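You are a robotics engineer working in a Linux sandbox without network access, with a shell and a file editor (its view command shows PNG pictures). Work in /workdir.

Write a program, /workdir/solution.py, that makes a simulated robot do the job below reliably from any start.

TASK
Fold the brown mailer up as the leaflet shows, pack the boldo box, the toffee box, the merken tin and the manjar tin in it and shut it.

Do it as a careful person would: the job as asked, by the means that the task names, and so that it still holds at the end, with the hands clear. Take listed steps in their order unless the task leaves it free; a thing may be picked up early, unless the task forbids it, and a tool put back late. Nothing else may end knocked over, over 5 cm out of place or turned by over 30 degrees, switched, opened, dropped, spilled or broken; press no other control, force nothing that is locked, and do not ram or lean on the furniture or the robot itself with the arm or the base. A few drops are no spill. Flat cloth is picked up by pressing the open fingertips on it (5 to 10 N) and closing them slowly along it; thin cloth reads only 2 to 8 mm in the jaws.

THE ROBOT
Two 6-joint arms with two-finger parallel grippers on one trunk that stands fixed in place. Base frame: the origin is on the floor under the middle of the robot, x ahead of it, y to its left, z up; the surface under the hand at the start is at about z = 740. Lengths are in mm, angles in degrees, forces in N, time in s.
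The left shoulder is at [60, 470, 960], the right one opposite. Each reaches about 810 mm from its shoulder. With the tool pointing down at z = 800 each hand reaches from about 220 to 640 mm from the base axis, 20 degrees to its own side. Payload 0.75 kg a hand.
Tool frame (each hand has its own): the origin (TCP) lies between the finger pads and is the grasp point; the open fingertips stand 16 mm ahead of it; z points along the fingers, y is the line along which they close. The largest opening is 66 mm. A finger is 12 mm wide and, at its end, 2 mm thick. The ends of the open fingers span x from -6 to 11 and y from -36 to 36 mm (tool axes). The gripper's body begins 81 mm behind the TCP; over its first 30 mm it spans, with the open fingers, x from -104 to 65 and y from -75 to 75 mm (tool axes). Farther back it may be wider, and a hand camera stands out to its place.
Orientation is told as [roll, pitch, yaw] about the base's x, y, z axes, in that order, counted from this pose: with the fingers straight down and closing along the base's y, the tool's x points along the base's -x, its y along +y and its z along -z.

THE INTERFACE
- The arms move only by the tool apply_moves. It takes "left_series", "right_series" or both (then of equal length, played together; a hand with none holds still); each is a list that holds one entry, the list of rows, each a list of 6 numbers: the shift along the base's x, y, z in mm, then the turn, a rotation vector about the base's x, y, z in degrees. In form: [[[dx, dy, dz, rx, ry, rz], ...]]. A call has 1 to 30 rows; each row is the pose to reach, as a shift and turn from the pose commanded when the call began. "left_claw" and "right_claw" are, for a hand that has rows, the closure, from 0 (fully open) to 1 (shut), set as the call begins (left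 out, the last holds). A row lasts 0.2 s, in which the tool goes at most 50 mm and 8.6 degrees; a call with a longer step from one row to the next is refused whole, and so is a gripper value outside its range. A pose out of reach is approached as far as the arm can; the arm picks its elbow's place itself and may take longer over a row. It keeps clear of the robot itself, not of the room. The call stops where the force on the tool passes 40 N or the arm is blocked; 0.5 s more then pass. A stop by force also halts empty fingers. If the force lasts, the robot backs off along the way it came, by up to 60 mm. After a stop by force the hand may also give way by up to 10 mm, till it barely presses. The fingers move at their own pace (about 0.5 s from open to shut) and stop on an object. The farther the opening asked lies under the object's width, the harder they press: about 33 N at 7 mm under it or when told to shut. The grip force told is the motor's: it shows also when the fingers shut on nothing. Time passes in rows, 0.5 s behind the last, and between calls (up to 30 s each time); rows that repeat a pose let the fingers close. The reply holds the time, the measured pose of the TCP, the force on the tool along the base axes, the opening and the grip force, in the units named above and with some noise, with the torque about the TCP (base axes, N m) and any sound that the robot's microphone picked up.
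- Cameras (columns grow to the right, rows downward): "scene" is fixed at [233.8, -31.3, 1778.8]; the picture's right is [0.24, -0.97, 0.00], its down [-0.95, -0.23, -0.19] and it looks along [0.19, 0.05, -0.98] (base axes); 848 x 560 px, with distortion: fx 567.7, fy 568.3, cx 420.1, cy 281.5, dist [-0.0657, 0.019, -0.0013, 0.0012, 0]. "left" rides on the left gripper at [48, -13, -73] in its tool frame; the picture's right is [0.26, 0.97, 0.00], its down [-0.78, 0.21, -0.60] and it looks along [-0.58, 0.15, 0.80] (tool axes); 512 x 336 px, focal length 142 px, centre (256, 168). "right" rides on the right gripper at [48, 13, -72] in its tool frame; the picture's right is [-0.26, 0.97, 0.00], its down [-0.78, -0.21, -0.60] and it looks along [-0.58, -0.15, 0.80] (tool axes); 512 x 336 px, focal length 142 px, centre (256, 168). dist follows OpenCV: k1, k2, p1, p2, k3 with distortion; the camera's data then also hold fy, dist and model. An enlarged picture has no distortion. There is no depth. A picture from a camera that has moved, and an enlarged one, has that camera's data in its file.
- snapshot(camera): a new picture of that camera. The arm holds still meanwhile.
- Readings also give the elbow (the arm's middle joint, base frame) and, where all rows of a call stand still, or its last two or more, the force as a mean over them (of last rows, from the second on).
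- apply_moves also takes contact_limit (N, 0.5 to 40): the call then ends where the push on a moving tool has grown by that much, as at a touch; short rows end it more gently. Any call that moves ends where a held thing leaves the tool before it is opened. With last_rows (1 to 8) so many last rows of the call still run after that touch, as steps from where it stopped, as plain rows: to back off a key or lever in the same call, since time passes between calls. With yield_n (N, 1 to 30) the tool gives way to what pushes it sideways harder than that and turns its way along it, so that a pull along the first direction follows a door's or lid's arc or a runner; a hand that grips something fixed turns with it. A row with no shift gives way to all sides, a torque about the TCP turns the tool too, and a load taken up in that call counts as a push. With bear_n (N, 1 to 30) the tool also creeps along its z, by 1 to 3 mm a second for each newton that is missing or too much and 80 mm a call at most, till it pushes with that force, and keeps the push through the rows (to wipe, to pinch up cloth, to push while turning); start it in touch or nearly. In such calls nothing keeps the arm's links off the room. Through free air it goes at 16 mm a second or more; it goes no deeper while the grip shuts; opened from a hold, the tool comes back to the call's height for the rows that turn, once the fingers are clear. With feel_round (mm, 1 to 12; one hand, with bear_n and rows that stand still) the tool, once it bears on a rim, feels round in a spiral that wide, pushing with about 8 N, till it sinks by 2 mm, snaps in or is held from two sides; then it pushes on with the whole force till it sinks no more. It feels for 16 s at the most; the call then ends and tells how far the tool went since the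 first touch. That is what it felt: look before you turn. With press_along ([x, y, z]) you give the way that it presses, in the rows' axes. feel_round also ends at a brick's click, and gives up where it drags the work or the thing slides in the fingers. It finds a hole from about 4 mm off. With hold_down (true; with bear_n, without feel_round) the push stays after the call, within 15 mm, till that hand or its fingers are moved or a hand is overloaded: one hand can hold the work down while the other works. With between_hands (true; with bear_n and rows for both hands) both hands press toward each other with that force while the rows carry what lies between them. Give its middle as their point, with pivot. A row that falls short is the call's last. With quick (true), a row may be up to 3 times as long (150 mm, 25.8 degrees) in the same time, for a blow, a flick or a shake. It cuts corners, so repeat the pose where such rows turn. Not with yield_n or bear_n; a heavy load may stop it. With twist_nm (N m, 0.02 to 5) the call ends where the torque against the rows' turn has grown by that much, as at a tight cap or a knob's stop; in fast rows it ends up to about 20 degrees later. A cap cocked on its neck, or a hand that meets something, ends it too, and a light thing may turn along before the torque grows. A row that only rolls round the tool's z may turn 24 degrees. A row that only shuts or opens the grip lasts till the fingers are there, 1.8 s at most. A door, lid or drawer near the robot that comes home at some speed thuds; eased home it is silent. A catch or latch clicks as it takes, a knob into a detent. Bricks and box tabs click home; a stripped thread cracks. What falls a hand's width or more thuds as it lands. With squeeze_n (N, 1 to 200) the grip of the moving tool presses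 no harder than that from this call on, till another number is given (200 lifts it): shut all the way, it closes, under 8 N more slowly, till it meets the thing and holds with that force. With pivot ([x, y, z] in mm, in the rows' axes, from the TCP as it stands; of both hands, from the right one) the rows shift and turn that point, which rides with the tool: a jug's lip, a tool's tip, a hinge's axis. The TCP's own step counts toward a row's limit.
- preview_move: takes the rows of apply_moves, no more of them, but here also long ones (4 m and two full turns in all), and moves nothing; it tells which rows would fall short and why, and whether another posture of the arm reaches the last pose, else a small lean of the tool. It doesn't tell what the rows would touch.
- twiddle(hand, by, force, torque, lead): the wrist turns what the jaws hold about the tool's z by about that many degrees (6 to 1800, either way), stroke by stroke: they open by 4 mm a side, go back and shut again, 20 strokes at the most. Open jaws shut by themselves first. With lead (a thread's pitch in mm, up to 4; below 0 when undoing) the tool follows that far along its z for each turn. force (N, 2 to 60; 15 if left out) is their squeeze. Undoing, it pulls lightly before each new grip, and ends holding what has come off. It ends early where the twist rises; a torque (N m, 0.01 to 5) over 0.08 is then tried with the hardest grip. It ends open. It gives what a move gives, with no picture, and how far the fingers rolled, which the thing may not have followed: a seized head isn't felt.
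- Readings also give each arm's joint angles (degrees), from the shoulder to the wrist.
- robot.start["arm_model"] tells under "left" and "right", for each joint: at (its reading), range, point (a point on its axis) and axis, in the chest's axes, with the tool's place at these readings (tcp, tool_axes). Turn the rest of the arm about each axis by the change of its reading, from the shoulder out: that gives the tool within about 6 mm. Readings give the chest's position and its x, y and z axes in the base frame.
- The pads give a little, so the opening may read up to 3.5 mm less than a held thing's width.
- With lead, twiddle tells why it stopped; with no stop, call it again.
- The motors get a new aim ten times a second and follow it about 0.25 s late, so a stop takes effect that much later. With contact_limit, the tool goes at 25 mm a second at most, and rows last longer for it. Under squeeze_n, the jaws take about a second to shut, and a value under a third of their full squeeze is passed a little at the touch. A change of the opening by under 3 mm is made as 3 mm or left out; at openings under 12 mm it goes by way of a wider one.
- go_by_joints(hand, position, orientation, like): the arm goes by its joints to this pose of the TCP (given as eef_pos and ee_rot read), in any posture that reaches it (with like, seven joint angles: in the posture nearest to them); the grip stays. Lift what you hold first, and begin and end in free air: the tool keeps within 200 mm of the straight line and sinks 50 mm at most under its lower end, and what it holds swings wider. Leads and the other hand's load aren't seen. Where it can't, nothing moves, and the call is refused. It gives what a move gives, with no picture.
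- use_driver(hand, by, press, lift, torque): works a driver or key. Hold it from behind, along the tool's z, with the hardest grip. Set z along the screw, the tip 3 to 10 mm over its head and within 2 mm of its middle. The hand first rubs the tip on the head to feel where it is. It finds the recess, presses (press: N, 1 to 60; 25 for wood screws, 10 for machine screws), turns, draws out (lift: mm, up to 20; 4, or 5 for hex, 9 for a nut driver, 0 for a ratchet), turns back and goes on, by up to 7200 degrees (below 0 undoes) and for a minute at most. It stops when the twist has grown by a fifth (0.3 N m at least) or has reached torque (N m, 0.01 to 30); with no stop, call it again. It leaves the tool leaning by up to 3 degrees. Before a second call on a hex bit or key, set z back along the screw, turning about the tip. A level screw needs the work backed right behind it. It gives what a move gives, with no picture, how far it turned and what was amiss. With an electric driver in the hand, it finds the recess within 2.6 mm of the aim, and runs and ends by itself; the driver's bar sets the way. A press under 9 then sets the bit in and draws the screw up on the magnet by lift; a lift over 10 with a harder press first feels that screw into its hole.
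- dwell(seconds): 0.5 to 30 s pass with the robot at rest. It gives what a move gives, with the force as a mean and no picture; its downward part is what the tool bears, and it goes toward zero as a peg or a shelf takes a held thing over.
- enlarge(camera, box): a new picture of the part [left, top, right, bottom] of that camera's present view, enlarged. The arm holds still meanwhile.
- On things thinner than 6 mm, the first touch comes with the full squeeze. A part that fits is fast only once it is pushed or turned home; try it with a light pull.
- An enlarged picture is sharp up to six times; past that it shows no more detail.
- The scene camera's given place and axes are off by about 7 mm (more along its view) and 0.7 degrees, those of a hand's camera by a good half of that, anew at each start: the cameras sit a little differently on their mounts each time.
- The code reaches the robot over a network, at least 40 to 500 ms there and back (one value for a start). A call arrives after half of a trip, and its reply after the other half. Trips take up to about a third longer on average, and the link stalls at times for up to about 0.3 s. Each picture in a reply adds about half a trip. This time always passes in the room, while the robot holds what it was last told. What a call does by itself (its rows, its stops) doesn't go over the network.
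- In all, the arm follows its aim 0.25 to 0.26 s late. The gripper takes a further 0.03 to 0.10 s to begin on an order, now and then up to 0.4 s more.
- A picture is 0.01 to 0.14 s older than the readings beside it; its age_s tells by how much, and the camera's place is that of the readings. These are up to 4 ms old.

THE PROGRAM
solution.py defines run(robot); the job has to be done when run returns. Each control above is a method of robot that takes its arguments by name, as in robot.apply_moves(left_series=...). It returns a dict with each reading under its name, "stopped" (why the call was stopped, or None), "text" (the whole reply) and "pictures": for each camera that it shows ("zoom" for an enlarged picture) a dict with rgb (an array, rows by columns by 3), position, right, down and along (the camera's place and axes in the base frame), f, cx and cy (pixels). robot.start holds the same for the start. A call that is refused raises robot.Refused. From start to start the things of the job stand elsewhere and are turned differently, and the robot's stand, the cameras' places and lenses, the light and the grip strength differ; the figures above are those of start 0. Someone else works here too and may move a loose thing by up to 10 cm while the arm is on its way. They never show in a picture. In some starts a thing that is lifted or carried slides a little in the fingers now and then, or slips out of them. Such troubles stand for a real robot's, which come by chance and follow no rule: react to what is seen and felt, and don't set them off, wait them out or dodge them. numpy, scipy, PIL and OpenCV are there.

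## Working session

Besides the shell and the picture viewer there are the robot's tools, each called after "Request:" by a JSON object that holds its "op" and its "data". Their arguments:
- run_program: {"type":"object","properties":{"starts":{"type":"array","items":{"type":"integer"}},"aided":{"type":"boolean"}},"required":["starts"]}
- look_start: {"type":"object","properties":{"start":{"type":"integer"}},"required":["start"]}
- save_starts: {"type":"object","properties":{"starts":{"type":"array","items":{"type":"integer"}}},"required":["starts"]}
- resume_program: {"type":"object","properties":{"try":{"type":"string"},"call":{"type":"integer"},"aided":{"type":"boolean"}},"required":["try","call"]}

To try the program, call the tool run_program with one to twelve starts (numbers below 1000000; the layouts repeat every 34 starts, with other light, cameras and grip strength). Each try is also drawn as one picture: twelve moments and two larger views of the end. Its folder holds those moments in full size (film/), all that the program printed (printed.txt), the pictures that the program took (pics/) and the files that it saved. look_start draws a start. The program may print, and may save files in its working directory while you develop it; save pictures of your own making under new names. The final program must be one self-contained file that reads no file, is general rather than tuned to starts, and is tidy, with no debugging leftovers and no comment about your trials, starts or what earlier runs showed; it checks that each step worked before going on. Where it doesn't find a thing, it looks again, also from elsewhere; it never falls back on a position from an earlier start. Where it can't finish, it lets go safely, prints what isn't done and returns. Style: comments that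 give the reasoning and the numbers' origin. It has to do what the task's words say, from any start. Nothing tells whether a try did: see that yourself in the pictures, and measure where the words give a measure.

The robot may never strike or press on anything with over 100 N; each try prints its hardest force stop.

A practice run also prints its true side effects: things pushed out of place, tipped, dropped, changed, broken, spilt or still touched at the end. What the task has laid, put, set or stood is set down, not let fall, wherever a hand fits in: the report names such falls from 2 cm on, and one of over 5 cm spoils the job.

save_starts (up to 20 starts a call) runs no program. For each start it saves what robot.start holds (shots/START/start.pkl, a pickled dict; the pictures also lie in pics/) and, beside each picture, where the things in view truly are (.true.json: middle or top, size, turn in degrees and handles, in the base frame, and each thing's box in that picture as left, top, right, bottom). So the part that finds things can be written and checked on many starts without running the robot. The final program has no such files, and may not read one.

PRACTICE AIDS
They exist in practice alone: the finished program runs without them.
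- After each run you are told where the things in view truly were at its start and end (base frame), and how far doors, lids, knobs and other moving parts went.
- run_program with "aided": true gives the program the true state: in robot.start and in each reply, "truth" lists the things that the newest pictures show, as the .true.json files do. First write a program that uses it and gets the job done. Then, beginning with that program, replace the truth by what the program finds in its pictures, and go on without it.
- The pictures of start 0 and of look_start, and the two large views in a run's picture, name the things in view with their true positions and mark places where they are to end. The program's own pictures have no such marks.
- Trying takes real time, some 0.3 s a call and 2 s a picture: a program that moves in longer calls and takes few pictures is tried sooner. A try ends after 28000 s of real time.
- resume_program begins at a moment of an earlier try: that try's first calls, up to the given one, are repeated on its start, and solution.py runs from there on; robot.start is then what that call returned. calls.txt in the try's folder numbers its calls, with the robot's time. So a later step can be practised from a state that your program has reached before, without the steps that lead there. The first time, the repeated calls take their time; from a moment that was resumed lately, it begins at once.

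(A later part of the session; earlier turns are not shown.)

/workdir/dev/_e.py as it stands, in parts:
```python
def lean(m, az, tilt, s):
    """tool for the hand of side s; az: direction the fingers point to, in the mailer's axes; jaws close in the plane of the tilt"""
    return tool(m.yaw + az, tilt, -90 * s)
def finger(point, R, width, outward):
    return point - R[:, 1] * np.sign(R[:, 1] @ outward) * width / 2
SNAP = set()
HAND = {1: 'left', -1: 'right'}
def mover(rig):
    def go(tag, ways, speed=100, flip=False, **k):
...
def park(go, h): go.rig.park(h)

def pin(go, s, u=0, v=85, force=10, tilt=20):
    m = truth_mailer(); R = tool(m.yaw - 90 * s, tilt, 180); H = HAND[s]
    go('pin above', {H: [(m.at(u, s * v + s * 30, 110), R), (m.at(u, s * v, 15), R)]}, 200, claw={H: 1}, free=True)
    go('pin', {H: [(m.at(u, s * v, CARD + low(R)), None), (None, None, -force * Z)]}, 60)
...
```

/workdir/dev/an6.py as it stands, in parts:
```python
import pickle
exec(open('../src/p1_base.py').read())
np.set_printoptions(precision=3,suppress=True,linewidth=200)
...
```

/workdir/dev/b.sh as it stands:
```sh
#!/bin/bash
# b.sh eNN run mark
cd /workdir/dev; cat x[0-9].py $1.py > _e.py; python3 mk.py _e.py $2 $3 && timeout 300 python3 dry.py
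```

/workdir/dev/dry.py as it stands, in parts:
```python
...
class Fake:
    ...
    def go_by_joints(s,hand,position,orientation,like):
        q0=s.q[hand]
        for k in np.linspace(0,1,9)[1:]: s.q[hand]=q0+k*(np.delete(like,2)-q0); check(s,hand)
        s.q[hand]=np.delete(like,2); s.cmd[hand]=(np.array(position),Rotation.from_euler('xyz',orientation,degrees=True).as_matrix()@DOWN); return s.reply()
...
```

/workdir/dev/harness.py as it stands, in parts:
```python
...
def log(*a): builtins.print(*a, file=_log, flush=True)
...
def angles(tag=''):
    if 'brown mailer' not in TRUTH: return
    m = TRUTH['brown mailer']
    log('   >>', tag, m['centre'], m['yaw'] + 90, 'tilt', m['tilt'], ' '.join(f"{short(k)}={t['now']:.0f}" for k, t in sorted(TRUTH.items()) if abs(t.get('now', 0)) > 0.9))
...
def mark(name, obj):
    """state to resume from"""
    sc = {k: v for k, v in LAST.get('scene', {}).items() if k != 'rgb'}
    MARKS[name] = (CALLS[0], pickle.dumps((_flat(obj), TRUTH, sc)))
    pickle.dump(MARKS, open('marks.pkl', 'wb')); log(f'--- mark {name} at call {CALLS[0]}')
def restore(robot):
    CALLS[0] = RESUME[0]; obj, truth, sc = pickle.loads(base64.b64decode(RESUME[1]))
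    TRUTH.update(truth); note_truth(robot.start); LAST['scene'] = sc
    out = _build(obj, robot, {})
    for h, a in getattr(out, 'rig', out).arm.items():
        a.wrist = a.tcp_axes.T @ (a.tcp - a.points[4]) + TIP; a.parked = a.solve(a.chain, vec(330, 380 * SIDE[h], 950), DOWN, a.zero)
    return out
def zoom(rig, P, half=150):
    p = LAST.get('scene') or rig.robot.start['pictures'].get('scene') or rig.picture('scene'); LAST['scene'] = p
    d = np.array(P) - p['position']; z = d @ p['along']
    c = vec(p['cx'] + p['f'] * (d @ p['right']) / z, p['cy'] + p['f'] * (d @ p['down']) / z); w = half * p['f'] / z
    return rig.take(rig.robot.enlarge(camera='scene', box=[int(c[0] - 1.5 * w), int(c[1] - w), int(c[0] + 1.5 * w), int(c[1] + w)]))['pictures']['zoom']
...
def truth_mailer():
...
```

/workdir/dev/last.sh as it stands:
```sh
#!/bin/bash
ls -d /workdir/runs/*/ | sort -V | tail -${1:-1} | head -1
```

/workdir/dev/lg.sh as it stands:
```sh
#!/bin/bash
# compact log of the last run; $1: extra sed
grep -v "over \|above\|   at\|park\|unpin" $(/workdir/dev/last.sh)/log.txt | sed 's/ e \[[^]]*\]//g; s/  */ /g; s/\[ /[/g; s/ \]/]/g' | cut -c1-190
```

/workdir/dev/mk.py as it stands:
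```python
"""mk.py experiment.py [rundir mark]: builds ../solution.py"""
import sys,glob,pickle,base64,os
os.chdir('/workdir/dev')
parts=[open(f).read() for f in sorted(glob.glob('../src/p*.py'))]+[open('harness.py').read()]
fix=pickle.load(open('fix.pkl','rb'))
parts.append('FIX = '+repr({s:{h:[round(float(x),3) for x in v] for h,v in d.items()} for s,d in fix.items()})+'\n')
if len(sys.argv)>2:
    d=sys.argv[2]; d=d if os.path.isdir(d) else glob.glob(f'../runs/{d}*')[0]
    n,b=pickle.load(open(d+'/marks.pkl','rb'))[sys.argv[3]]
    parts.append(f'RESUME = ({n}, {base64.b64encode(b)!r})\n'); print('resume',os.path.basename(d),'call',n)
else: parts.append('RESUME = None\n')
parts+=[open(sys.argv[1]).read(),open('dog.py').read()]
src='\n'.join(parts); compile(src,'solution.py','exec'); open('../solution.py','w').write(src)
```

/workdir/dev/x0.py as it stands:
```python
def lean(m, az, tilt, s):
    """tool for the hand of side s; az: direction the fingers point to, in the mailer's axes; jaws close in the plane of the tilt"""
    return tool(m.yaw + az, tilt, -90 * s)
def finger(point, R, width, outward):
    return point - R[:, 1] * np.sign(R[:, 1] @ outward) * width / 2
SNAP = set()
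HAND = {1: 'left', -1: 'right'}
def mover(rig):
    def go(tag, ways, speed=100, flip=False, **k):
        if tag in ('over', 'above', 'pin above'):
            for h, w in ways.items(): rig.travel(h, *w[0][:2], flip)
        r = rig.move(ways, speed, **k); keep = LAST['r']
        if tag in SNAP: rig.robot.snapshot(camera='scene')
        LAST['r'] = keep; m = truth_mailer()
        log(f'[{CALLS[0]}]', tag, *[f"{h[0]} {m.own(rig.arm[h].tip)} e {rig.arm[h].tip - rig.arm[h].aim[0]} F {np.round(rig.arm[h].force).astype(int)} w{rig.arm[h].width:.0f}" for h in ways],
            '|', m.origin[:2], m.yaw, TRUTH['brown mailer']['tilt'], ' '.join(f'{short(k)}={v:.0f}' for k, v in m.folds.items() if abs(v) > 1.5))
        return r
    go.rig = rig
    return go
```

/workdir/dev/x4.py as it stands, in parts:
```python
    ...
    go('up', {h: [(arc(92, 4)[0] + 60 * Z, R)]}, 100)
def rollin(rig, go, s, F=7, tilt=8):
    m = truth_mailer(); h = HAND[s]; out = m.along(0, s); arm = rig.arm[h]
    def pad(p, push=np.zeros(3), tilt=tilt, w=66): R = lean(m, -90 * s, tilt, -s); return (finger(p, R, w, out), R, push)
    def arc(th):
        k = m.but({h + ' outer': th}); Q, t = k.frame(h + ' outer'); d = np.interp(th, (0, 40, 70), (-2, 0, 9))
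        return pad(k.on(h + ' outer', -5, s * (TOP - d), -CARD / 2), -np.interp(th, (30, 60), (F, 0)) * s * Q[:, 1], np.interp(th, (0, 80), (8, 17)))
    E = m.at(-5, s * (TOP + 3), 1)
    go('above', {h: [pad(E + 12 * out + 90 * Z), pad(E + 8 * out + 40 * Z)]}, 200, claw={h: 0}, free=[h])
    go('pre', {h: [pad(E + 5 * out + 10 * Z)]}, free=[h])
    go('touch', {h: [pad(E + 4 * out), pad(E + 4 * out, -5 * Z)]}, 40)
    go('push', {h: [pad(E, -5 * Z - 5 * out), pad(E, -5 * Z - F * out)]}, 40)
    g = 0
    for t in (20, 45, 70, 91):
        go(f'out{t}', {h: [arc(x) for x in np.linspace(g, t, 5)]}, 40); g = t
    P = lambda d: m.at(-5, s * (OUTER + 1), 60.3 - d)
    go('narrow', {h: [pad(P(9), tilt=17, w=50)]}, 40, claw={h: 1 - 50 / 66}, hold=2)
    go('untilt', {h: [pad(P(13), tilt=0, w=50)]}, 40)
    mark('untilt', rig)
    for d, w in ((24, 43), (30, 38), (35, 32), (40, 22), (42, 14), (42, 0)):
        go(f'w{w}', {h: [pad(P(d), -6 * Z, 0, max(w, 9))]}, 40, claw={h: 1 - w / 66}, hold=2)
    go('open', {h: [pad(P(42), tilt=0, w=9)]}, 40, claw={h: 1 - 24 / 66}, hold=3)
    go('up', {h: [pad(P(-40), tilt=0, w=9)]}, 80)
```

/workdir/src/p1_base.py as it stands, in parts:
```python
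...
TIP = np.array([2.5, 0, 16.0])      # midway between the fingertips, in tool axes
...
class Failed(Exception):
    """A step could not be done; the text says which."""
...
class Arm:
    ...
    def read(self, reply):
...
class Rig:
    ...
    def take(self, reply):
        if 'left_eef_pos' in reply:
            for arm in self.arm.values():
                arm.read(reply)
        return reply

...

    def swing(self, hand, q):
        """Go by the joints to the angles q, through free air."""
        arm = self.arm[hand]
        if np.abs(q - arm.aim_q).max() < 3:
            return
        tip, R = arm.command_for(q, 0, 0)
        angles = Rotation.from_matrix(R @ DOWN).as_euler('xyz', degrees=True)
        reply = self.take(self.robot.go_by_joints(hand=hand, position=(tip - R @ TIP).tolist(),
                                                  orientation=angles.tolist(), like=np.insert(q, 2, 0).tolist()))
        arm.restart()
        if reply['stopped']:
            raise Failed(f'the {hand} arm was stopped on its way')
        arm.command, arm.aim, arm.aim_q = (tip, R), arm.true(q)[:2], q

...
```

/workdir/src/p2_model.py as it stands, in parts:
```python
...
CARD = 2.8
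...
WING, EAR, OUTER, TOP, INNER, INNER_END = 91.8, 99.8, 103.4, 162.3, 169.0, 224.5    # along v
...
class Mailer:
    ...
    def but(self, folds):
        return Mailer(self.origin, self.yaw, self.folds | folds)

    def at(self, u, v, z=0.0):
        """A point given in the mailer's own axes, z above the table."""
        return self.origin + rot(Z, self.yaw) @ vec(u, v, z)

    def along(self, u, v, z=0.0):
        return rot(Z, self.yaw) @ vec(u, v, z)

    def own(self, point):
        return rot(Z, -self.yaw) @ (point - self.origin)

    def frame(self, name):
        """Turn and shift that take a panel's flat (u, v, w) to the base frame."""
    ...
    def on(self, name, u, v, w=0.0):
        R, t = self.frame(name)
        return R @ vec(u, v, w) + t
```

View /workdir/runs/061_start23/film.png

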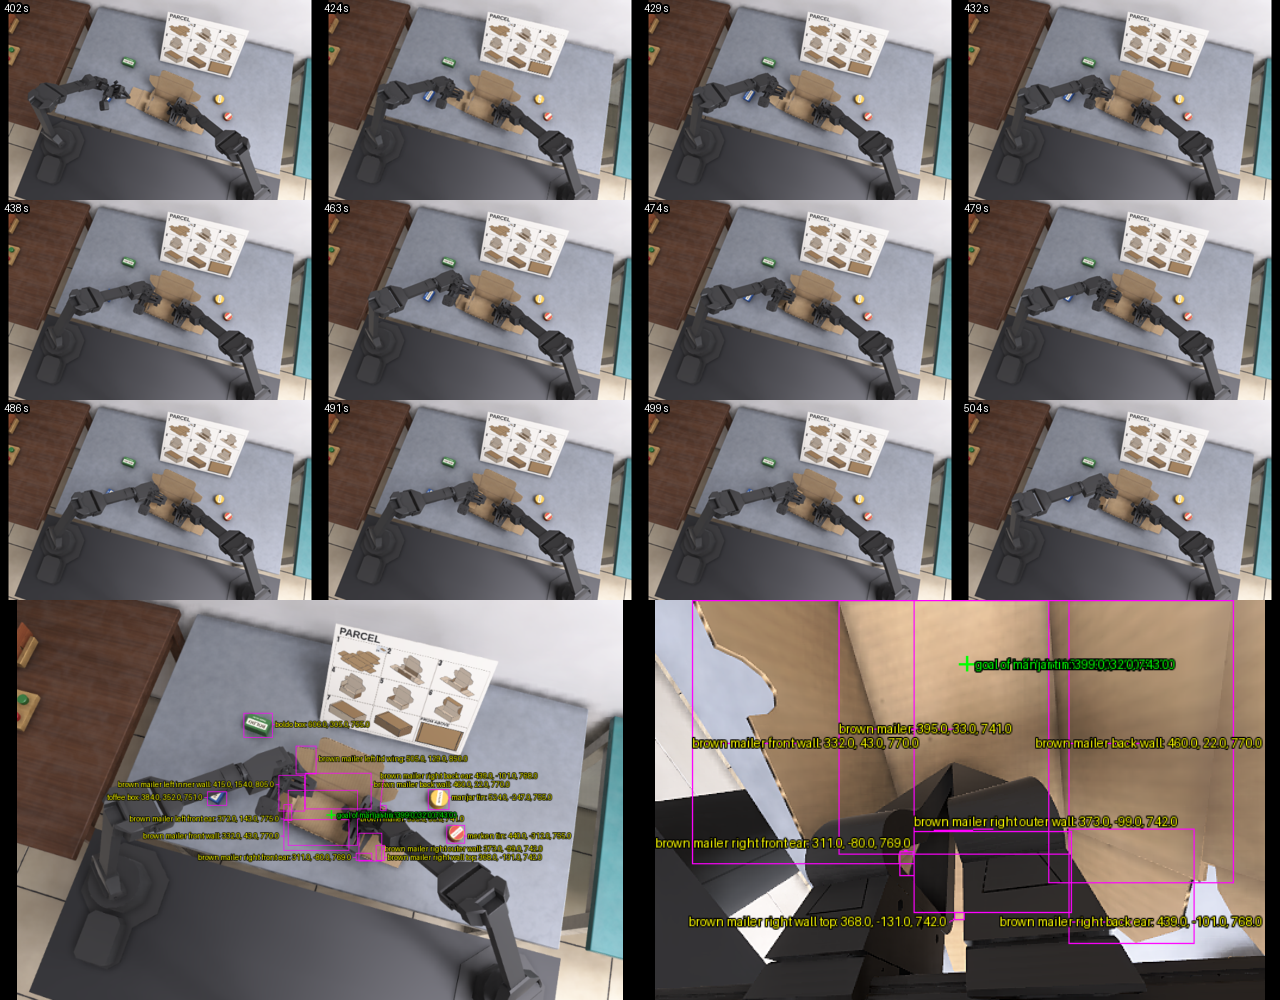

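```bash
cd /workdir/dev
python3 - <<'E'
s=open('x4.py').read()
s=s[:s.index('def rollin')]+'''def rollin(rig, go, s, F=7, t0=20, t1=38, t2=11):
    m = truth_mailer(); h = HAND[s]; out = m.along(0, s); arm = rig.arm[h]
    def pad(p, push=np.zeros(3), tilt=t0, w=66): R = lean(m, -90 * s, tilt, -s); return (finger(p, R, w, out), R, push)
    def arc(th):
        k = m.but({h + ' outer': th}); Q, t = k.frame(h + ' outer'); d = np.interp(th, (0, 40, 70), (-2, 0, 3))
        return pad(k.on(h + ' outer', -5, s * (TOP - d), -CARD / 2), -np.interp(th, (30, 60), (F, 0)) * s * Q[:, 1] - np.interp(th, (40, 85), (0, 10)) * out, np.interp(th, (0, 80), (t0, t1)))
    E = m.at(-5, s * (TOP + 3), 1)
    go('above', {h: [pad(E + 12 * out + 90 * Z), pad(E + 8 * out + 40 * Z)]}, 200, True, claw={h: 0}, free=[h])
    go('pre', {h: [pad(E + 5 * out + 10 * Z)]}, free=[h])
    go('touch', {h: [pad(E + 4 * out), pad(E + 4 * out, -5 * Z)]}, 40)
    go('push', {h: [pad(E, -5 * Z - 5 * out), pad(E, -5 * Z - F * out)]}, 40)
    g = 0
    for t in (20, 45, 70, 90):
        go(f'out{t}', {h: [arc(x) for x in np.linspace(g, t, 5)]}, 40); g = t
    P = lambda d: m.at(-5, s * (OUTER + 1), 60.3 - d)
    go('narrow', {h: [pad(P(3), -10 * out, t1, 50)]}, 40, claw={h: 1 - 50 / 66}, hold=2)
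    go('untilt', {h: [pad(P(5), -10 * out, 25, 50), pad(P(10), -10 * out, t2, 50)]}, 40)
    mark('untilt', rig)
    for d, w in ((20, 46), (28, 42), (34, 36), (38, 30), (42, 22), (44, 14), (44, 0)):
        go(f'w{w}', {h: [pad(P(d), -8 * Z - np.interp(w, (14, 40), (0, 10)) * out, t2, max(w, 9))]}, 40, claw={h: 1 - w / 66}, hold=2)
    go('open', {h: [pad(P(42), tilt=t2, w=9)]}, 40, claw={h: 1 - 24 / 66}, hold=3)
    go('up', {h: [pad(P(-40), tilt=t2, w=9)]}, 80)
'''
open('x4.py','w').write(s)
E
cat > e26.py <<'E'
LIMIT = 900
@guarded
def run(robot):
    rig = restore(robot); go = mover(rig); m = truth_mailer()
    s = 1; SNAP.update('up out45 out70 out90 narrow untilt w46 w42 w36 w30 w22 w14 w0 open'.split())
    rollin(rig, go, s); mark('in', rig)
    park(go, 'left'); zoom(rig, m.at(0, 60, 50), 120)
E
./b.sh e26 061 pre
```

```text
resume 061_start23 call 159
--- mark in at call 195

['w0', 'open', 'up']
```

Request:
{"op": "resume_program", "data": {"try": "061_start23", "call": 159, "aided": true}}

```text
start 23: the program ran to its end; ended at 515 s after 38 calls; force stops 5, the hardest at 48 N; side effects: parcel is still touched; picture: runs/062_start23/film.png
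truly, at the start (base frame, mm): brown mailer middle [358.0, -11.0, 741.0], turned -96.0 degrees; boldo box middle [606.0, 305.0, 755.0], turned 84.0 degrees; brown mailer inside top [362.0, -12.0, 743.0], turned -96.0 degrees; toffee box middle [384.0, 352.0, 751.0], turned 166.0 degrees; merken tin middle [440.0, -312.0, 755.0], turned -35.0 degrees; manjar tin middle [524.0, -247.0, 755.0], turned -176.0 degrees; brown mailer left inner wall middle [379.0, 186.0, 741.0], turned to 0.0 degrees (shut 90.0, open 0.0); brown mailer right outer wall middle [343.0, -143.0, 741.0], turned to -0.0 degrees (shut 90.0, open 0.0); brown mailer left wall top middle [376.0, 154.0, 741.0], turned to 0.0 degrees (shut 90.0, open 0.0); brown mailer right wall top middle [340.0, -176.0, 741.0], turned to 0.0 degrees (shut 90.0, open 0.0); brown mailer right front ear middle [260.0, -126.0, 741.0], turned to -0.0 degrees (shut 90.0, open 0.0); brown mailer left outer wall middle [372.0, 121.0, 741.0], turned to -0.0 degrees (shut 90.0, open 0.0); brown mailer right inner wall middle [336.0, -208.0, 741.0], turned to 0.0 degrees (shut 90.0, open 0.0); brown mailer right back ear middle [428.0, -145.0, 741.0], turned to 0.0 degrees (shut 90.0, open 0.0); brown mailer left front ear middle [287.0, 122.0, 741.0], turned to -0.0 degrees (shut 90.0, open 0.0); brown mailer left back ear middle [455.0, 104.0, 741.0], turned to 0.0 degrees (shut 90.0, open 0.0)
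truly, at the end (base frame, mm): brown mailer middle [397.0, 4.0, 741.0], turned -100.0 degrees; boldo box middle [606.0, 305.0, 755.0], turned 84.0 degrees; brown mailer inside top [401.0, 3.0, 743.0], turned -100.0 degrees; toffee box middle [384.0, 352.0, 751.0], turned 166.0 degrees; merken tin middle [440.0, -312.0, 755.0], turned -35.0 degrees; manjar tin middle [524.0, -247.0, 755.0], turned -176.0 degrees; brown mailer front wall middle [332.0, 16.0, 769.0], turned to 72.0 degrees (shut 90.0, open 0.0); brown mailer back wall middle [462.0, -7.0, 770.0], turned to 71.8 degrees (shut 90.0, open 0.0); brown mailer right outer wall middle [374.0, -127.0, 742.0], turned to 0.1 degrees (shut 90.0, open 0.0); brown mailer right front ear middle [310.0, -107.0, 768.0], turned to -1.0 degrees (shut 90.0, open 0.0); brown mailer right back ear middle [440.0, -130.0, 768.0], turned to -0.9 degrees (shut 90.0, open 0.0); brown mailer right wall top middle [368.0, -159.0, 742.0], turned to 0.1 degrees (shut 90.0, open 0.0); brown mailer left front ear middle [374.0, 115.0, 776.0], turned to 77.2 degrees (shut 90.0, open 0.0); brown mailer lid middle [488.0, -12.0, 850.0], turned to -0.1 degrees (shut 90.0, open 0.0); brown mailer left inner wall middle [415.0, 108.0, 807.0], turned to 43.3 degrees (shut 90.0, open 0.0); brown mailer left back ear middle [457.0, 100.0, 776.0], turned to 79.5 degrees (shut 90.0, open 0.0)
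truly, parts that move: brown mailer left inner wall turns from 90 (shut) to 0 (open) degrees: 0 at the start, 0 to 52.3 on the way, 43.3 at the end; brown mailer right outer wall turns from 90 (shut) to 0 (open) degrees: -0 at the start, -0 to 0.3 on the way, 0.1 at the end; brown mailer left wall top turns from 90 (shut) to 0 (open) degrees: 0 at the start, 0 to 144 on the way, 59.3 at the end; brown mailer right wall top turns from 90 (shut) to 0 (open) degrees: 0 at the start, 0 to 0.2 on the way, 0.1 at the end; brown mailer right front ear turns from 90 (shut) to 0 (open) degrees: -0 at the start, -1.1 to -0 on the way, -1 at the end; brown mailer left outer wall turns from 90 (shut) to 0 (open) degrees: -0 at the start, -0 to 98.7 on the way, 57 at the end; brown mailer right inner wall turns from 90 (shut) to 0 (open) degrees: 0 at the start, -0.1 to 0 on the way, -0.1 at the end; brown mailer right back ear turns from 90 (shut) to 0 (open) degrees: 0 at the start, -0.9 to 0 on the way, -0.9 at the end
```

```bash
cd /workdir; dev/lg.sh
```

```text
[164] pre l [-5.1 139. 22.2] F [2 -1 4] w66 | [392. 20.] -9.0 0 f=75 b=72 Lfear=77 Lbear=80 Ltop=86 Lin=4
[165] touch l [-3.8 140.7 11.5] F [6 -2 7] w66 | [392. 20.] -9.0 0 f=73 b=72 Lfear=74 Lbear=80 Ltop=86 Lin=4
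[166] push l [-4.2 130.8 13.7] F [-3 8 2] w66 | [391. 20.] -9.0 0 f=70 b=72 Lfear=83 Lbear=80 Ltop=86 Lin=4
[167] out20 l [-7.1 128.3 31.8] F [13 -4 -9] w66 | [392. 20.] -9.0 0 f=70 b=72 Lfear=77 Lbear=80 Lout=17 Ltop=86 Lin=4
[169] out45 l [-5.6 119.2 54.] F [6 0 -7] w66 | [391. 20.] -9.0 0 f=70 b=72 Lfear=77 Lbear=80 Lout=39 Ltop=86 Lin=4
[171] out70 l [-6.9 91.1 77.7] F [-8 10 8] w66 | [392. 20.] -9.0 0 f=70 b=72 Lfear=83 Lbear=84 Lout=75 Ltop=82 Lin=3
[173] out90 l [-9.7 68.7 81.2] F [-8 11 6] w66 | [392. 20.] -9.0 0 f=72 b=72 Lfear=116 Lbear=117 Lout=97 Ltop=59 Lin=3
[175] narrow l [-9.9 69.1 79.6] F [7 -2 8] w49 | [392. 20.] -9.0 0 f=72 b=72 Lfear=119 Lbear=119 Lout=97 Ltop=61 Lin=3
[177] untilt l [-9.9 62.7 68.6] F [-9 12 13] w50 | [392. 20.] -9.0 0 f=73 b=72 Lfear=121 Lbear=121 Lout=98 Ltop=61 Lin=9
--- mark untilt at call 177
 ![178] stopped in row 4 (left hand): the force on the tool passed its limit at 48 N (the readings are from after the stop); the commanded pose is now the measured one
[179] w46 l [-9.5 64.4 68.1] F [-3 5 2] w47 | [392. 20.] -9.0 0 f=72 b=72 Lfear=121 Lbear=121 Lout=98 Ltop=61 Lin=9
[181] w42 l [-9.5 64.2 68.3] F [2 2 32] w42 | [395. 13.] -10.0 0 f=73 b=72 Lfear=124 Lbear=125 Lout=99 Ltop=63 Lin=4
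 ![182] stopped in row 3 (left hand): the force on the tool passed its limit at 47 N (the readings are from after the stop); the commanded pose is now the measured one
[183] w36 l [-9. 67.8 67.9] F [-4 4 4] w36 | [394. 10.] -10.0 0 f=73 b=72 Lfear=126 Lbear=126 Lout=98 Ltop=66
[185] w30 l [-9.5 68. 66.6] F [-4 3 38] w28 | [396. 8.] -10.0 0 f=74 b=73 Lfear=128 Lbear=129 Lout=99 Ltop=69 Lin=2
 ![186] stopped in row 2 (left hand): the force on the tool passed its limit at 47 N (the readings are from after the stop); the commanded pose is now the measured one
[187] w22 l [-8.6 72. 66.2] F [-4 4 3] w22 | [396. 6.] -10.0 0 f=74 b=73 Lfear=128 Lbear=129 Lout=98 Ltop=70
 ![188] stopped in row 10 (left hand): the force on the tool passed its limit at 40 N (the readings are from after the stop); the commanded pose is now the measured one
[189] w14 l [-8.5 73.6 65.6] F [-3 2 2] w14 | [397. 4.] -10.0 0 f=74 b=74 Lfear=126 Lbear=126 Lout=97 Ltop=70 Lin=4
[191] w0 l [-7.5 81.2 62.1] F [0 -10 38] w0 | [397. 2.] -10.0 0 f=73 b=73 Lfear=107 Lbear=108 Lout=91 Ltop=56 Lin=44
 ![192] stopped in row 2 (left hand): the force on the tool passed its limit at 48 N (the readings are from after the stop); the commanded pose is now the measured one
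[193] open l [-7.7 78.2 66.3] F [-5 4 3] w6 | [397. 2.] -10.0 0 f=72 b=72 Lfear=84 Lbear=85 Lout=76 Ltop=55 Lin=50
[195] up l [-11.7 112.1 106.3] F [0 0 -8] w6 | [397. 4.] -10.0 0 f=72 b=72 Lfear=77 Lbear=80 Lout=57 Ltop=59 Lin=43
--- mark in at call 195
```

```bash
cd /workdir/dev
python3 - <<'E'
s=open('x4.py').read()
s=s[:s.index('def rollin')]+'''def servo(go, h, tag, way, along, n=3, tol=0.8, most=16, **k):
    """way ends at a pose; the push along the given directions is trimmed till the tip is there"""
    arm = go.rig.arm[h]; r = go(tag + '.', {h: way}, 40, **k)
    for _ in range(n):
        miss = sum(d * (d @ (arm.aim[0] - arm.tip)) for d in along)
        if r or np.linalg.norm(miss) < tol: break
        push = arm.push + 1.0 * miss; push *= min(1, most / np.linalg.norm(push))
        r = go(tag + '.', {h: [(None, None, push)]}, 40)
    go.rig.robot.snapshot(camera='scene'); log('   ', tag, 'push', truth_mailer().own(arm.push + truth_mailer().origin)); go(tag, {h: [(None, None, arm.push)]})
    return r
def rollin(rig, go, s, F=7, t0=20, t1=38, t2=11, top=89):
    m = truth_mailer(); h = HAND[s]; out = m.along(0, s); arm = rig.arm[h]
    def pad(p, push=np.zeros(3), tilt=t0, w=66): R = lean(m, -90 * s, tilt, -s); return (finger(p, R, w, out), R, push)
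    def arc(th):
        k = m.but({h + ' outer': th}); Q, t = k.frame(h + ' outer'); d = np.interp(th, (0, 40, 70), (-2, 0, 3))
        return pad(k.on(h + ' outer', -5, s * (TOP - d), -CARD / 2), -np.interp(th, (30, 60), (F, 0)) * s * Q[:, 1] - np.interp(th, (40, 85), (0, 3)) * out, np.interp(th, (0, 80), (t0, t1)))
    E = m.at(-5, s * (TOP + 3), 1)
    go('above', {h: [pad(E + 22 * out + 90 * Z), pad(E + 18 * out + 40 * Z)]}, 200, True, claw={h: 0}, free=[h])
    go('pre', {h: [pad(E + 15 * out + 10 * Z)]}, free=[h])
    go('touch', {h: [pad(E + 8 * out), pad(E + 4 * out, -5 * Z)]}, 40)
    go('push', {h: [pad(E, -5 * Z - 5 * out), pad(E, -5 * Z - F * out)]}, 40)
    go('out70', {h: [arc(x) for x in np.linspace(0, 70, 15)]}, 40)
    servo(go, h, 'out', [arc(x) for x in np.linspace(70, top, 5)], [out])
    P = lambda d: m.at(-5, s * (OUTER + 1.4 + (90 - top)), 60.3 - d)
    side = lambda: out * (out @ arm.push)
    go('narrow', {h: [pad(P(3), side(), t1, 50)]}, 40, claw={h: 1 - 50 / 66}, hold=2)
    servo(go, h, 'untilt', [pad(P(5), side(), 25, 50), pad(P(10), side(), t2, 50)], [out])
    mark('untilt', rig)
    for d, w in ((20, 46), (28, 42), (34, 36), (38, 30), (42, 22), (44, 14), (44, 0)):
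        if servo(go, h, f'w{w}', [pad(P(d), side(), t2, max(w, 9))], [out], n=1, claw={h: 1 - w / 66}, hold=2): break
    go('open', {h: [(arm.tip, arm.R)]}, 40, claw={h: 1 - (arm.width + 16) / 66}, hold=3)
    go('up', {h: [pad(P(-40), tilt=t2, w=9)]}, 80)
'''
open('x4.py','w').write(s)
E
sed -i 's/grep -v "over /grep -v "[a-z0-9]\\. [lr] \\|over /' lg.sh; sed -i "s/SNAP.update(.*)/SNAP.update(['up'])/" e26.py
./b.sh e26 061 pre
```

```text
resume 061_start23 call 159
--- mark in at call 198

['w0', 'open', 'up']
```

Request:
{"op": "resume_program", "data": {"try": "061_start23", "call": 159, "aided": true}}

```text
start 23: the program ran to its end; ended at 543 s after 54 calls; force stops 1, the hardest at 40 N; side effects: none; picture: runs/063_start23/film.png
truly, at the start (base frame, mm): brown mailer middle [358.0, -11.0, 741.0], turned -96.0 degrees; boldo box middle [606.0, 305.0, 755.0], turned 84.0 degrees; brown mailer inside top [362.0, -12.0, 743.0], turned -96.0 degrees; toffee box middle [384.0, 352.0, 751.0], turned 166.0 degrees; merken tin middle [440.0, -312.0, 755.0], turned -35.0 degrees; manjar tin middle [524.0, -247.0, 755.0], turned -176.0 degrees; brown mailer left inner wall middle [379.0, 186.0, 741.0], turned to 0.0 degrees (shut 90.0, open 0.0); brown mailer right outer wall middle [343.0, -143.0, 741.0], turned to -0.0 degrees (shut 90.0, open 0.0); brown mailer left wall top middle [376.0, 154.0, 741.0], turned to 0.0 degrees (shut 90.0, open 0.0); brown mailer right wall top middle [340.0, -176.0, 741.0], turned to 0.0 degrees (shut 90.0, open 0.0); brown mailer right front ear middle [260.0, -126.0, 741.0], turned to -0.0 degrees (shut 90.0, open 0.0); brown mailer left outer wall middle [372.0, 121.0, 741.0], turned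 to -0.0 degrees (shut 90.0, open 0.0); brown mailer right inner wall middle [336.0, -208.0, 741.0], turned to 0.0 degrees (shut 90.0, open 0.0); brown mailer right back ear middle [428.0, -145.0, 741.0], turned to 0.0 degrees (shut 90.0, open 0.0); brown mailer left front ear middle [287.0, 122.0, 741.0], turned to -0.0 degrees (shut 90.0, open 0.0); brown mailer left back ear middle [455.0, 104.0, 741.0], turned to 0.0 degrees (shut 90.0, open 0.0)
truly, at the end (base frame, mm): brown mailer middle [398.0, -13.0, 741.0], turned -94.0 degrees; boldo box middle [606.0, 305.0, 755.0], turned 84.0 degrees; brown mailer inside top [402.0, -13.0, 743.0], turned -94.0 degrees; toffee box middle [384.0, 352.0, 751.0], turned 166.0 degrees; merken tin middle [442.0, -321.0, 755.0], turned -33.0 degrees; manjar tin middle [524.0, -247.0, 755.0], turned -176.0 degrees; brown mailer front wall middle [334.0, -9.0, 770.0], turned to 73.7 degrees (shut 90.0, open 0.0); brown mailer back wall middle [465.0, -17.0, 769.0], turned to 69.9 degrees (shut 90.0, open 0.0); brown mailer right front ear middle [326.0, -134.0, 768.0], turned to -1.0 degrees (shut 90.0, open 0.0); brown mailer left front ear middle [364.0, 95.0, 775.0], turned to 76.5 degrees (shut 90.0, open 0.0); brown mailer right outer wall middle [390.0, -146.0, 742.0], turned to 0.0 degrees (shut 90.0, open 0.0); brown mailer left back ear middle [448.0, 89.0, 776.0], turned to 78.8 degrees (shut 90.0, open 0.0); brown mailer right back ear middle [457.0, -142.0, 768.0], turned to -0.8 degrees (shut 90.0, open 0.0); brown mailer left outer wall middle [406.0, 119.0, 749.0], turned to 14.6 degrees (shut 90.0, open 0.0); brown mailer lid middle [494.0, -19.0, 848.0], turned to -0.1 degrees (shut 90.0, open 0.0); brown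 mailer right wall top middle [388.0, -179.0, 742.0], turned to 0.1 degrees (shut 90.0, open 0.0)
truly, parts that move: brown mailer left inner wall turns from 90 (shut) to 0 (open) degrees: 0 at the start, -1 to 4.4 on the way, 2.7 at the end; brown mailer right outer wall turns from 90 (shut) to 0 (open) degrees: -0 at the start, -0 to 0.3 on the way, 0 at the end; brown mailer left wall top turns from 90 (shut) to 0 (open) degrees: 0 at the start, 0 to 103.9 on the way, 79.3 at the end; brown mailer right wall top turns from 90 (shut) to 0 (open) degrees: 0 at the start, 0 to 0.2 on the way, 0.1 at the end; brown mailer right front ear turns from 90 (shut) to 0 (open) degrees: -0 at the start, -1.1 to -0 on the way, -1 at the end; brown mailer left outer wall turns from 90 (shut) to 0 (open) degrees: -0 at the start, -0 to 18 on the way, 14.6 at the end; brown mailer right inner wall turns from 90 (shut) to 0 (open) degrees: 0 at the start, -0.1 to 0 on the way, -0.1 at the end; brown mailer right back ear turns from 90 (shut) to 0 (open) degrees: 0 at the start, -0.9 to 0 on the way, -0.8 at the end
```

```bash
cd /workdir; dev/lg.sh
```

```text
[164] pre l [-5.4 149. 22.8] F [1 0 4] w66 | [392. 20.] -9.0 0 f=75 b=72 Lfear=77 Lbear=80 Ltop=86 Lin=4
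[165] touch l [-4.6 141.9 11.6] F [-11 9 9] w66 | [392. 20.] -9.0 0 f=75 b=72 Lfear=82 Lbear=80 Ltop=86 Lin=4
 ![166] stopped in row 2 (right hand): the force on the tool passed its limit at 40 N (the readings are from after the stop); the commanded pose is now the measured one
[166] push l [-8.1 130.2 12.5] F [-1 1 -1] w66 | [391. 20.] -9.0 0 f=74 b=72 Lfear=95 Lbear=80 Ltop=86 Lin=4
[167] out70 l [-6.4 118.4 80.9] F [-9 6 4] w66 | [392. -9.] -8.0 0 f=74 b=71 Lfear=77 Lbear=79 Lout=17 Ltop=89 Lin=4
 out push [0.3 4.1 0.]
[173] out l [6.8 133.3 82.2] F [-1 0 2] w66 | [391. -28.] -5.0 0 f=74 b=71 Lfear=77 Lbear=79 Lout=16 Ltop=86 Lin=4
[174] narrow l [8.7 138.9 77.1] F [3 -1 4] w50 | [391. -28.] -5.0 0 f=74 b=71 Lfear=77 Lbear=79 Lout=16 Ltop=86 Lin=4
 untilt push [-0.7 -6.6 0.]
[180] untilt l [-0. 121.2 65.6] F [0 1 -6] w50 | [388. -37.] -3.0 0 f=74 b=71 Lfear=77 Lbear=79 Lout=17 Ltop=86 Lin=4
--- mark untilt at call 180
 w46 push [1. 9.4 0.]
[184] w46 l [21.6 162.3 46.3] F [2 -2 1] w46 | [388. -38.] -3.0 0 f=74 b=71 Lfear=77 Lbear=79 Lout=10 Ltop=86 Lin=4
 w42 push [-1.7 -10.5 0.]
[188] w42 l [3.2 125.9 49.5] F [4 -3 -6] w42 | [385. -47.] 0.0 0 f=74 b=71 Lfear=77 Lbear=79 Lout=16 Ltop=100 Lin=4
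 w36 push [1.9 15.9 0.]
[192] w36 l [31.5 185.1 28.9] F [3 -3 3] w36 | [387. -44.] -2.0 0 f=74 b=71 Lfear=77 Lbear=79 Lout=6 Ltop=64
 w30 push [-3.1 -15.7 0.]
[196] w30 l [9. 140.7 41.8] F [-3 3 -5] w30 | [378. -69.] 2.0 0 f=74 b=71 Lfear=77 Lbear=79 Lout=17 Ltop=91 Lin=2
 w22 push [0. 16. 0.]
[200] w22 l [17.2 177.3 20.5] F [1 -1 4] w22 | [384. -28.] -9.0 0 f=74 b=70 Lfear=77 Lbear=79 Lout=4 Ltop=61
 w14 push [-2.5 -15.8 0.]
[204] w14 l [10.9 155.4 31.] F [5 -4 -6] w14 | [372. -73.] 0.0 0 f=74 b=70 Lfear=76 Lbear=79 Lout=18 Ltop=70
 w0 push [0.8 16. 0.]
[208] w0 l [10.2 162.6 17.7] F [-1 1 3] w2 | [402. -8.] -6.0 0 f=74 b=70 Lfear=76 Lbear=79 Lout=6 Ltop=72 Lin=3
[209] open l [15.9 160.5 23.9] F [1 -1 -7] w18 | [402. -8.] -6.0 0 f=74 b=70 Lfear=76 Lbear=79 Lout=10 Ltop=72 Lin=3
[211] up l [2.5 131.7 106.9] F [1 0 -7] w18 | [398. -13.] -4.0 0 f=74 b=70 Lfear=76 Lbear=79 Lout=15 Ltop=79 Lin=3
--- mark in at call 211
```

```bash
cd /workdir/dev; python3 - <<'E'
s=open('x0.py').read()
s=s.replace("""            '|', m.origin""","""            *[f"(o {np.round(a.force).astype(int)})" for h, a in rig.arm.items() if h not in ways and a.push.any()], '|', m.origin""")
s=s.replace("        return r\n    go.rig","        if r and 'force' in r and STRICT: raise Failed(r)\n        return r\n    go.rig").replace("SNAP = set()","SNAP = set(); STRICT = True")
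open('x0.py','w').write(s)
s=open('x4.py').read()
s=s.replace("F=7, t0=20, t1=38","F=6, t0=38, t1=38").replace("pad(E + 22 * out + 90 * Z), pad(E + 18 * out + 40 * Z)","pad(E + 14 * out + 90 * Z), pad(E + 10 * out + 40 * Z)").replace("pad(E + 15 * out + 10 * Z)","pad(E + 8 * out + 10 * Z)").replace("[pad(E + 8 * out), pad(E + 4 * out, -5 * Z)]","[pad(E + 6 * out), pad(E + 4 * out, -3 * Z)]").replace("[pad(E, -5 * Z - 5 * out), pad(E, -5 * Z - F * out)]","[pad(E, -3 * Z - F * out)]")
open('x4.py','w').write(s)
E
./b.sh e26 061 pre
```

```text
resume 061_start23 call 159
--- mark in at call 198

['w0', 'open', 'up']
```

Request:
{"op": "resume_program", "data": {"try": "061_start23", "call": 159, "aided": true}}

```text
start 23: the program ran to its end; ended at 466 s after 2 calls; force stops 0; side effects: parcel is still touched; picture: runs/064_start23/film.png
truly, at the start (base frame, mm): brown mailer middle [358.0, -11.0, 741.0], turned -96.0 degrees; boldo box middle [606.0, 305.0, 755.0], turned 84.0 degrees; brown mailer inside top [362.0, -12.0, 743.0], turned -96.0 degrees; toffee box middle [384.0, 352.0, 751.0], turned 166.0 degrees; merken tin middle [440.0, -312.0, 755.0], turned -35.0 degrees; manjar tin middle [524.0, -247.0, 755.0], turned -176.0 degrees; brown mailer left inner wall middle [379.0, 186.0, 741.0], turned to 0.0 degrees (shut 90.0, open 0.0); brown mailer right outer wall middle [343.0, -143.0, 741.0], turned to -0.0 degrees (shut 90.0, open 0.0); brown mailer left wall top middle [376.0, 154.0, 741.0], turned to 0.0 degrees (shut 90.0, open 0.0); brown mailer right wall top middle [340.0, -176.0, 741.0], turned to 0.0 degrees (shut 90.0, open 0.0); brown mailer right front ear middle [260.0, -126.0, 741.0], turned to -0.0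 degrees (shut 90.0, open 0.0); brown mailer left outer wall middle [372.0, 121.0, 741.0], turned to -0.0 degrees (shut 90.0, open 0.0); brown mailer right inner wall middle [336.0, -208.0, 741.0], turned to 0.0 degrees (shut 90.0, open 0.0); brown mailer right back ear middle [428.0, -145.0, 741.0], turned to 0.0 degrees (shut 90.0, open 0.0); brown mailer left front ear middle [287.0, 122.0, 741.0], turned to -0.0 degrees (shut 90.0, open 0.0); brown mailer left back ear middle [455.0, 104.0, 741.0], turned to 0.0 degrees (shut 90.0, open 0.0)
truly, at the end (base frame, mm): brown mailer middle [391.0, 20.0, 741.0], turned -99.0 degrees; boldo box middle [606.0, 305.0, 755.0], turned 84.0 degrees; brown mailer inside top [395.0, 19.0, 743.0], turned -99.0 degrees; toffee box middle [384.0, 352.0, 751.0], turned 166.0 degrees; merken tin middle [440.0, -312.0, 755.0], turned -35.0 degrees; manjar tin middle [524.0, -247.0, 755.0], turned -176.0 degrees; brown mailer front wall middle [328.0, 30.0, 770.0], turned to 74.6 degrees (shut 90.0, open 0.0); brown mailer right outer wall middle [371.0, -111.0, 742.0], turned to 0.1 degrees (shut 90.0, open 0.0); brown mailer back wall middle [457.0, 10.0, 770.0], turned to 71.6 degrees (shut 90.0, open 0.0); brown mailer right front ear middle [309.0, -94.0, 769.0], turned to -1.1 degrees (shut 90.0, open 0.0); brown mailer right back ear middle [437.0, -113.0, 768.0], turned to -0.9 degrees (shut 90.0, open 0.0); brown mailer right wall top middle [366.0, -144.0, 742.0], turned to 0.2 degrees (shut 90.0, open 0.0); brown mailer lid middle [483.0, 6.0, 850.0], turned to -0.1 degrees (shut 90.0, open 0.0); brown mailer right inner wall middle [361.0, -176.0, 742.0], turned to -0.1 degrees (shut 90.0, open 0.0); brown mailer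 right lid wing middle [466.0, -107.0, 850.0], turned to 0.0 degrees (shut 90.0, open 0.0); brown mailer left front ear middle [368.0, 130.0, 775.0], turned to 77.1 degrees (shut 90.0, open 0.0)
truly, parts that move: brown mailer left inner wall turns from 90 (shut) to 0 (open) degrees: 0 at the start, 0 to 3.6 on the way, 3.6 at the end; brown mailer right outer wall turns from 90 (shut) to 0 (open) degrees: -0 at the start, -0 to 0.1 on the way, 0.1 at the end; brown mailer left wall top turns from 90 (shut) to 0 (open) degrees: 0 at the start, 0 to 0 on the way, 0 at the end; brown mailer right wall top turns from 90 (shut) to 0 (open) degrees: 0 at the start, 0 to 0.2 on the way, 0.2 at the end; brown mailer right front ear turns from 90 (shut) to 0 (open) degrees: -0 at the start, -1.1 to -0 on the way, -1.1 at the end; brown mailer left outer wall turns from 90 (shut) to 0 (open) degrees: -0 at the start, -0 to -0 on the way, -0 at the end; brown mailer right inner wall turns from 90 (shut) to 0 (open) degrees: 0 at the start, -0.1 to 0 on the way, -0.1 at the end; brown mailer right back ear turns from 90 (shut) to 0 (open) degrees: 0 at the start, -0.9 to 0 on the way, -0.9 at the end
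EXC  67, in call
           ~~~~~~~~~~~~^^
Refused: it found no way there; nothing moved
```

```bash
cd /workdir; dev/lg.sh
```

```text
^^^^^^^^^^^^^^^^^^^^^
 File "solution.py", line 294, in swing
 reply = self.take(self.robot.go_by_joints(hand=hand, position=(tip - R @ TIP).tolist(),
 ~~~~~~~~~~~~~~~~~~~~~~~^^^^^^^^^^^^^^^^^^^^^^^^^^^^^^^^^^^^^^^^^^^^^^
 orientation=angles.tolist(), like=np.insert(q, 2, 0).tolist()))
 ^^^^^^^^^^^^^^^^^^^^^^^^^^^^^^^^^^^^^^^^^^^^^^^^^^^^^^^^^^^^^^
 File "solution.py", line 427, in g
 r = f(*a, **kw); CALLS[0] += 1; note_truth(r); LAST['r'] = r
 File "solution.py", line 748, in g
 try: return f(*a, **kw)
 ~^^^^^^^^^^
 ~~~~~~~~~~~~^^
Refused: it found no way there; nothing moved
```

```bash
cd /workdir/dev; python3 - <<'E'
s=open('../src/p1_base.py').read()
s=s.replace('''    def swing(self, hand, q):
        """Go by the joints to the angles q, through free air."""''','''    def swing(self, hand, q, halvings=3):
        """Go by the joints to the angles q, through free air; a way that is refused as too wide is halved."""''')
s=s.replace('''        reply = self.take(self.robot.go_by_joints(hand=hand, position=(tip - R @ TIP).tolist(),
                                                  orientation=angles.tolist(), like=np.insert(q, 2, 0).tolist()))
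''','''        try:
            reply = self.take(self.robot.go_by_joints(hand=hand, position=(tip - R @ TIP).tolist(),
                                                      orientation=angles.tolist(), like=np.insert(q, 2, 0).tolist()))
        except self.robot.Refused:
            if not halvings:
                raise Failed(f'the {hand} arm finds no way to {np.round(tip)}')
            half = (arm.aim_q + q) / 2
            half[4] = np.copysign(max(abs(half[4]), 12), half[4])       # a straight wrist has no clear posture
            self.swing(hand, half, halvings - 1)
            return self.swing(hand, q, halvings - 1)
''')
open('../src/p1_base.py','w').write(s)
E
./b.sh e26 061 pre
```

```text
resume 061_start23 call 159
--- mark in at call 198

['w0', 'open', 'up']
```

Request:
{"op": "resume_program", "data": {"try": "061_start23", "call": 159, "aided": true}}

```text
start 23: the program ran to its end; ended at 510 s after 34 calls; force stops 0; side effects: parcel is still touched; picture: runs/065_start23/film.png
truly, at the start (base frame, mm): brown mailer middle [358.0, -11.0, 741.0], turned -96.0 degrees; boldo box middle [606.0, 305.0, 755.0], turned 84.0 degrees; brown mailer inside top [362.0, -12.0, 743.0], turned -96.0 degrees; toffee box middle [384.0, 352.0, 751.0], turned 166.0 degrees; merken tin middle [440.0, -312.0, 755.0], turned -35.0 degrees; manjar tin middle [524.0, -247.0, 755.0], turned -176.0 degrees; brown mailer left inner wall middle [379.0, 186.0, 741.0], turned to 0.0 degrees (shut 90.0, open 0.0); brown mailer right outer wall middle [343.0, -143.0, 741.0], turned to -0.0 degrees (shut 90.0, open 0.0); brown mailer left wall top middle [376.0, 154.0, 741.0], turned to 0.0 degrees (shut 90.0, open 0.0); brown mailer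 right wall top middle [340.0, -176.0, 741.0], turned to 0.0 degrees (shut 90.0, open 0.0); brown mailer right front ear middle [260.0, -126.0, 741.0], turned to -0.0 degrees (shut 90.0, open 0.0); brown mailer left outer wall middle [372.0, 121.0, 741.0], turned to -0.0 degrees (shut 90.0, open 0.0); brown mailer right inner wall middle [336.0, -208.0, 741.0], turned to 0.0 degrees (shut 90.0, open 0.0); brown mailer right back ear middle [428.0, -145.0, 741.0], turned to 0.0 degrees (shut 90.0, open 0.0); brown mailer left front ear middle [287.0, 122.0, 741.0], turned to -0.0 degrees (shut 90.0, open 0.0); brown mailer left back ear middle [455.0, 104.0, 741.0], turned to 0.0 degrees (shut 90.0, open 0.0)
truly, at the end (base frame, mm): brown mailer middle [392.0, 19.0, 741.0], turned -99.0 degrees; boldo box middle [606.0, 305.0, 755.0], turned 84.0 degrees; brown mailer inside top [396.0, 18.0, 743.0], turned -99.0 degrees; toffee box middle [384.0, 352.0, 751.0], turned 166.0 degrees; merken tin middle [440.0, -312.0, 755.0], turned -35.0 degrees; manjar tin middle [524.0, -247.0, 755.0], turned -176.0 degrees; brown mailer front wall middle [329.0, 29.0, 770.0], turned to 75.4 degrees (shut 90.0, open 0.0); brown mailer back wall middle [456.0, 9.0, 770.0], turned to 74.3 degrees (shut 90.0, open 0.0); brown mailer right outer wall middle [371.0, -113.0, 742.0], turned to 0.2 degrees (shut 90.0, open 0.0); brown mailer right front ear middle [309.0, -94.0, 769.0], turned to -1.0 degrees (shut 90.0, open 0.0); brown mailer right back ear middle [436.0, -115.0, 769.0], turned to -0.9 degrees (shut 90.0, open 0.0); brown mailer right wall top middle [366.0, -145.0, 742.0], turned to 0.2 degrees (shut 90.0, open 0.0); brown mailer lid middle [479.0, 5.0, 851.0], turned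 to -0.1 degrees (shut 90.0, open 0.0); brown mailer right lid wing middle [461.0, -107.0, 852.0], turned to 0.0 degrees (shut 90.0, open 0.0); brown mailer right inner wall middle [361.0, -177.0, 742.0], turned to -0.1 degrees (shut 90.0, open 0.0); brown mailer left front ear middle [369.0, 129.0, 775.0], turned to 77.1 degrees (shut 90.0, open 0.0)
truly, parts that move: brown mailer left inner wall turns from 90 (shut) to 0 (open) degrees: 0 at the start, 0 to 88.1 on the way, 42.5 at the end; brown mailer right outer wall turns from 90 (shut) to 0 (open) degrees: -0 at the start, -0 to 0.2 on the way, 0.2 at the end; brown mailer left wall top turns from 90 (shut) to 0 (open) degrees: 0 at the start, 0 to 85.9 on the way, 68.6 at the end; brown mailer right wall top turns from 90 (shut) to 0 (open) degrees: 0 at the start, 0 to 0.2 on the way, 0.2 at the end; brown mailer right front ear turns from 90 (shut) to 0 (open) degrees: -0 at the start, -1.1 to -0 on the way, -1 at the end; brown mailer left outer wall turns from 90 (shut) to 0 (open) degrees: -0 at the start, -0 to 93.4 on the way, 50.6 at the end; brown mailer right inner wall turns from 90 (shut) to 0 (open) degrees: 0 at the start, -0.1 to 0 on the way, -0.1 at the end; brown mailer right back ear turns from 90 (shut) to 0 (open) degrees: 0 at the start, -0.9 to 0 on the way, -0.9 at the end
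```

```bash
cd /workdir; dev/lg.sh
```

```text
[165] pre l [-5.6 146.5 32.] F [-8 4 5] w66 (o [0 -1 17]) | [392. 20.] -9.0 0 f=75 b=72 Lfear=77 Lbear=80 Ltop=86 Lin=4
[166] touch l [-5.1 145.7 21.7] F [-9 7 10] w66 (o [0 0 16]) | [392. 20.] -9.0 0 f=75 b=72 Lfear=77 Lbear=80 Ltop=86 Lin=4
[167] push l [-3.6 142.6 22.] F [-10 14 13] w66 (o [-1 -1 16]) | [392. 20.] -9.0 0 f=75 b=72 Lfear=77 Lbear=80 Ltop=86 Lin=4
[168] out70 l [-6.1 100.3 70.4] F [-2 4 -6] w66 (o [-1 -1 16]) | [391. 20.] -9.0 0 f=74 b=72 Lfear=81 Lbear=80 Lout=65 Ltop=86 Lin=4
 out push [-0. -3. 0.]
[171] out l [-5.1 79.3 75.2] F [-9 8 4] w66 (o [-1 -2 17]) | [391. 20.] -9.0 0 f=74 b=72 Lfear=96 Lbear=100 Lout=88 Ltop=70 Lin=3
[172] narrow l [-7.3 84.2 71.3] F [3 -1 4] w50 (o [0 -1 17]) | [392. 20.] -9.0 0 f=75 b=72 Lfear=97 Lbear=98 Lout=89 Ltop=65 Lin=3
 untilt push [0. 4.3 0.]
[177] untilt l [-6.5 83.3 54.6] F [-3 0 7] w50 (o [-1 -1 17]) | [392. 20.] -9.0 0 f=75 b=72 Lfear=91 Lbear=93 Lout=88 Ltop=61 Lin=39
--- mark untilt at call 177
 w46 push [0. 1.6 0.]
[181] w46 l [-3.7 84. 44.5] F [-2 2 0] w46 (o [-1 -1 17]) | [392. 20.] -9.0 0 f=75 b=73 Lfear=88 Lbear=88 Lout=87 Ltop=55 Lin=61
 w42 push [0. 1.6 0.]
[184] w42 l [-3.4 85.7 37.3] F [1 -3 6] w44 (o [0 -1 17]) | [392. 20.] -9.0 0 f=75 b=73 Lfear=89 Lbear=89 Lout=88 Ltop=51 Lin=76
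 ![185] stopped in row 3 (left hand): the held thing left the tool; the commanded pose is now the measured one
 w36 push [0. 0. 0.]
[187] w36 l [-3.1 86.9 35.2] F [2 -2 -5] w36 | [392. 20.] -9.0 0 f=75 b=74 Lfear=89 Lbear=89 Lout=88 Ltop=48 Lin=86
[188] open l [0.1 84.2 38.6] F [-1 1 -6] w53 | [392. 20.] -9.0 0 f=75 b=74 Lfear=88 Lbear=88 Lout=87 Ltop=56 Lin=65
[190] up l [-0.4 99.8 110.3] F [1 -1 -8] w53 | [392. 19.] -9.0 0 f=75 b=74 Lfear=77 Lbear=80 Lout=51 Ltop=69 Lin=42
--- mark in at call 190
```

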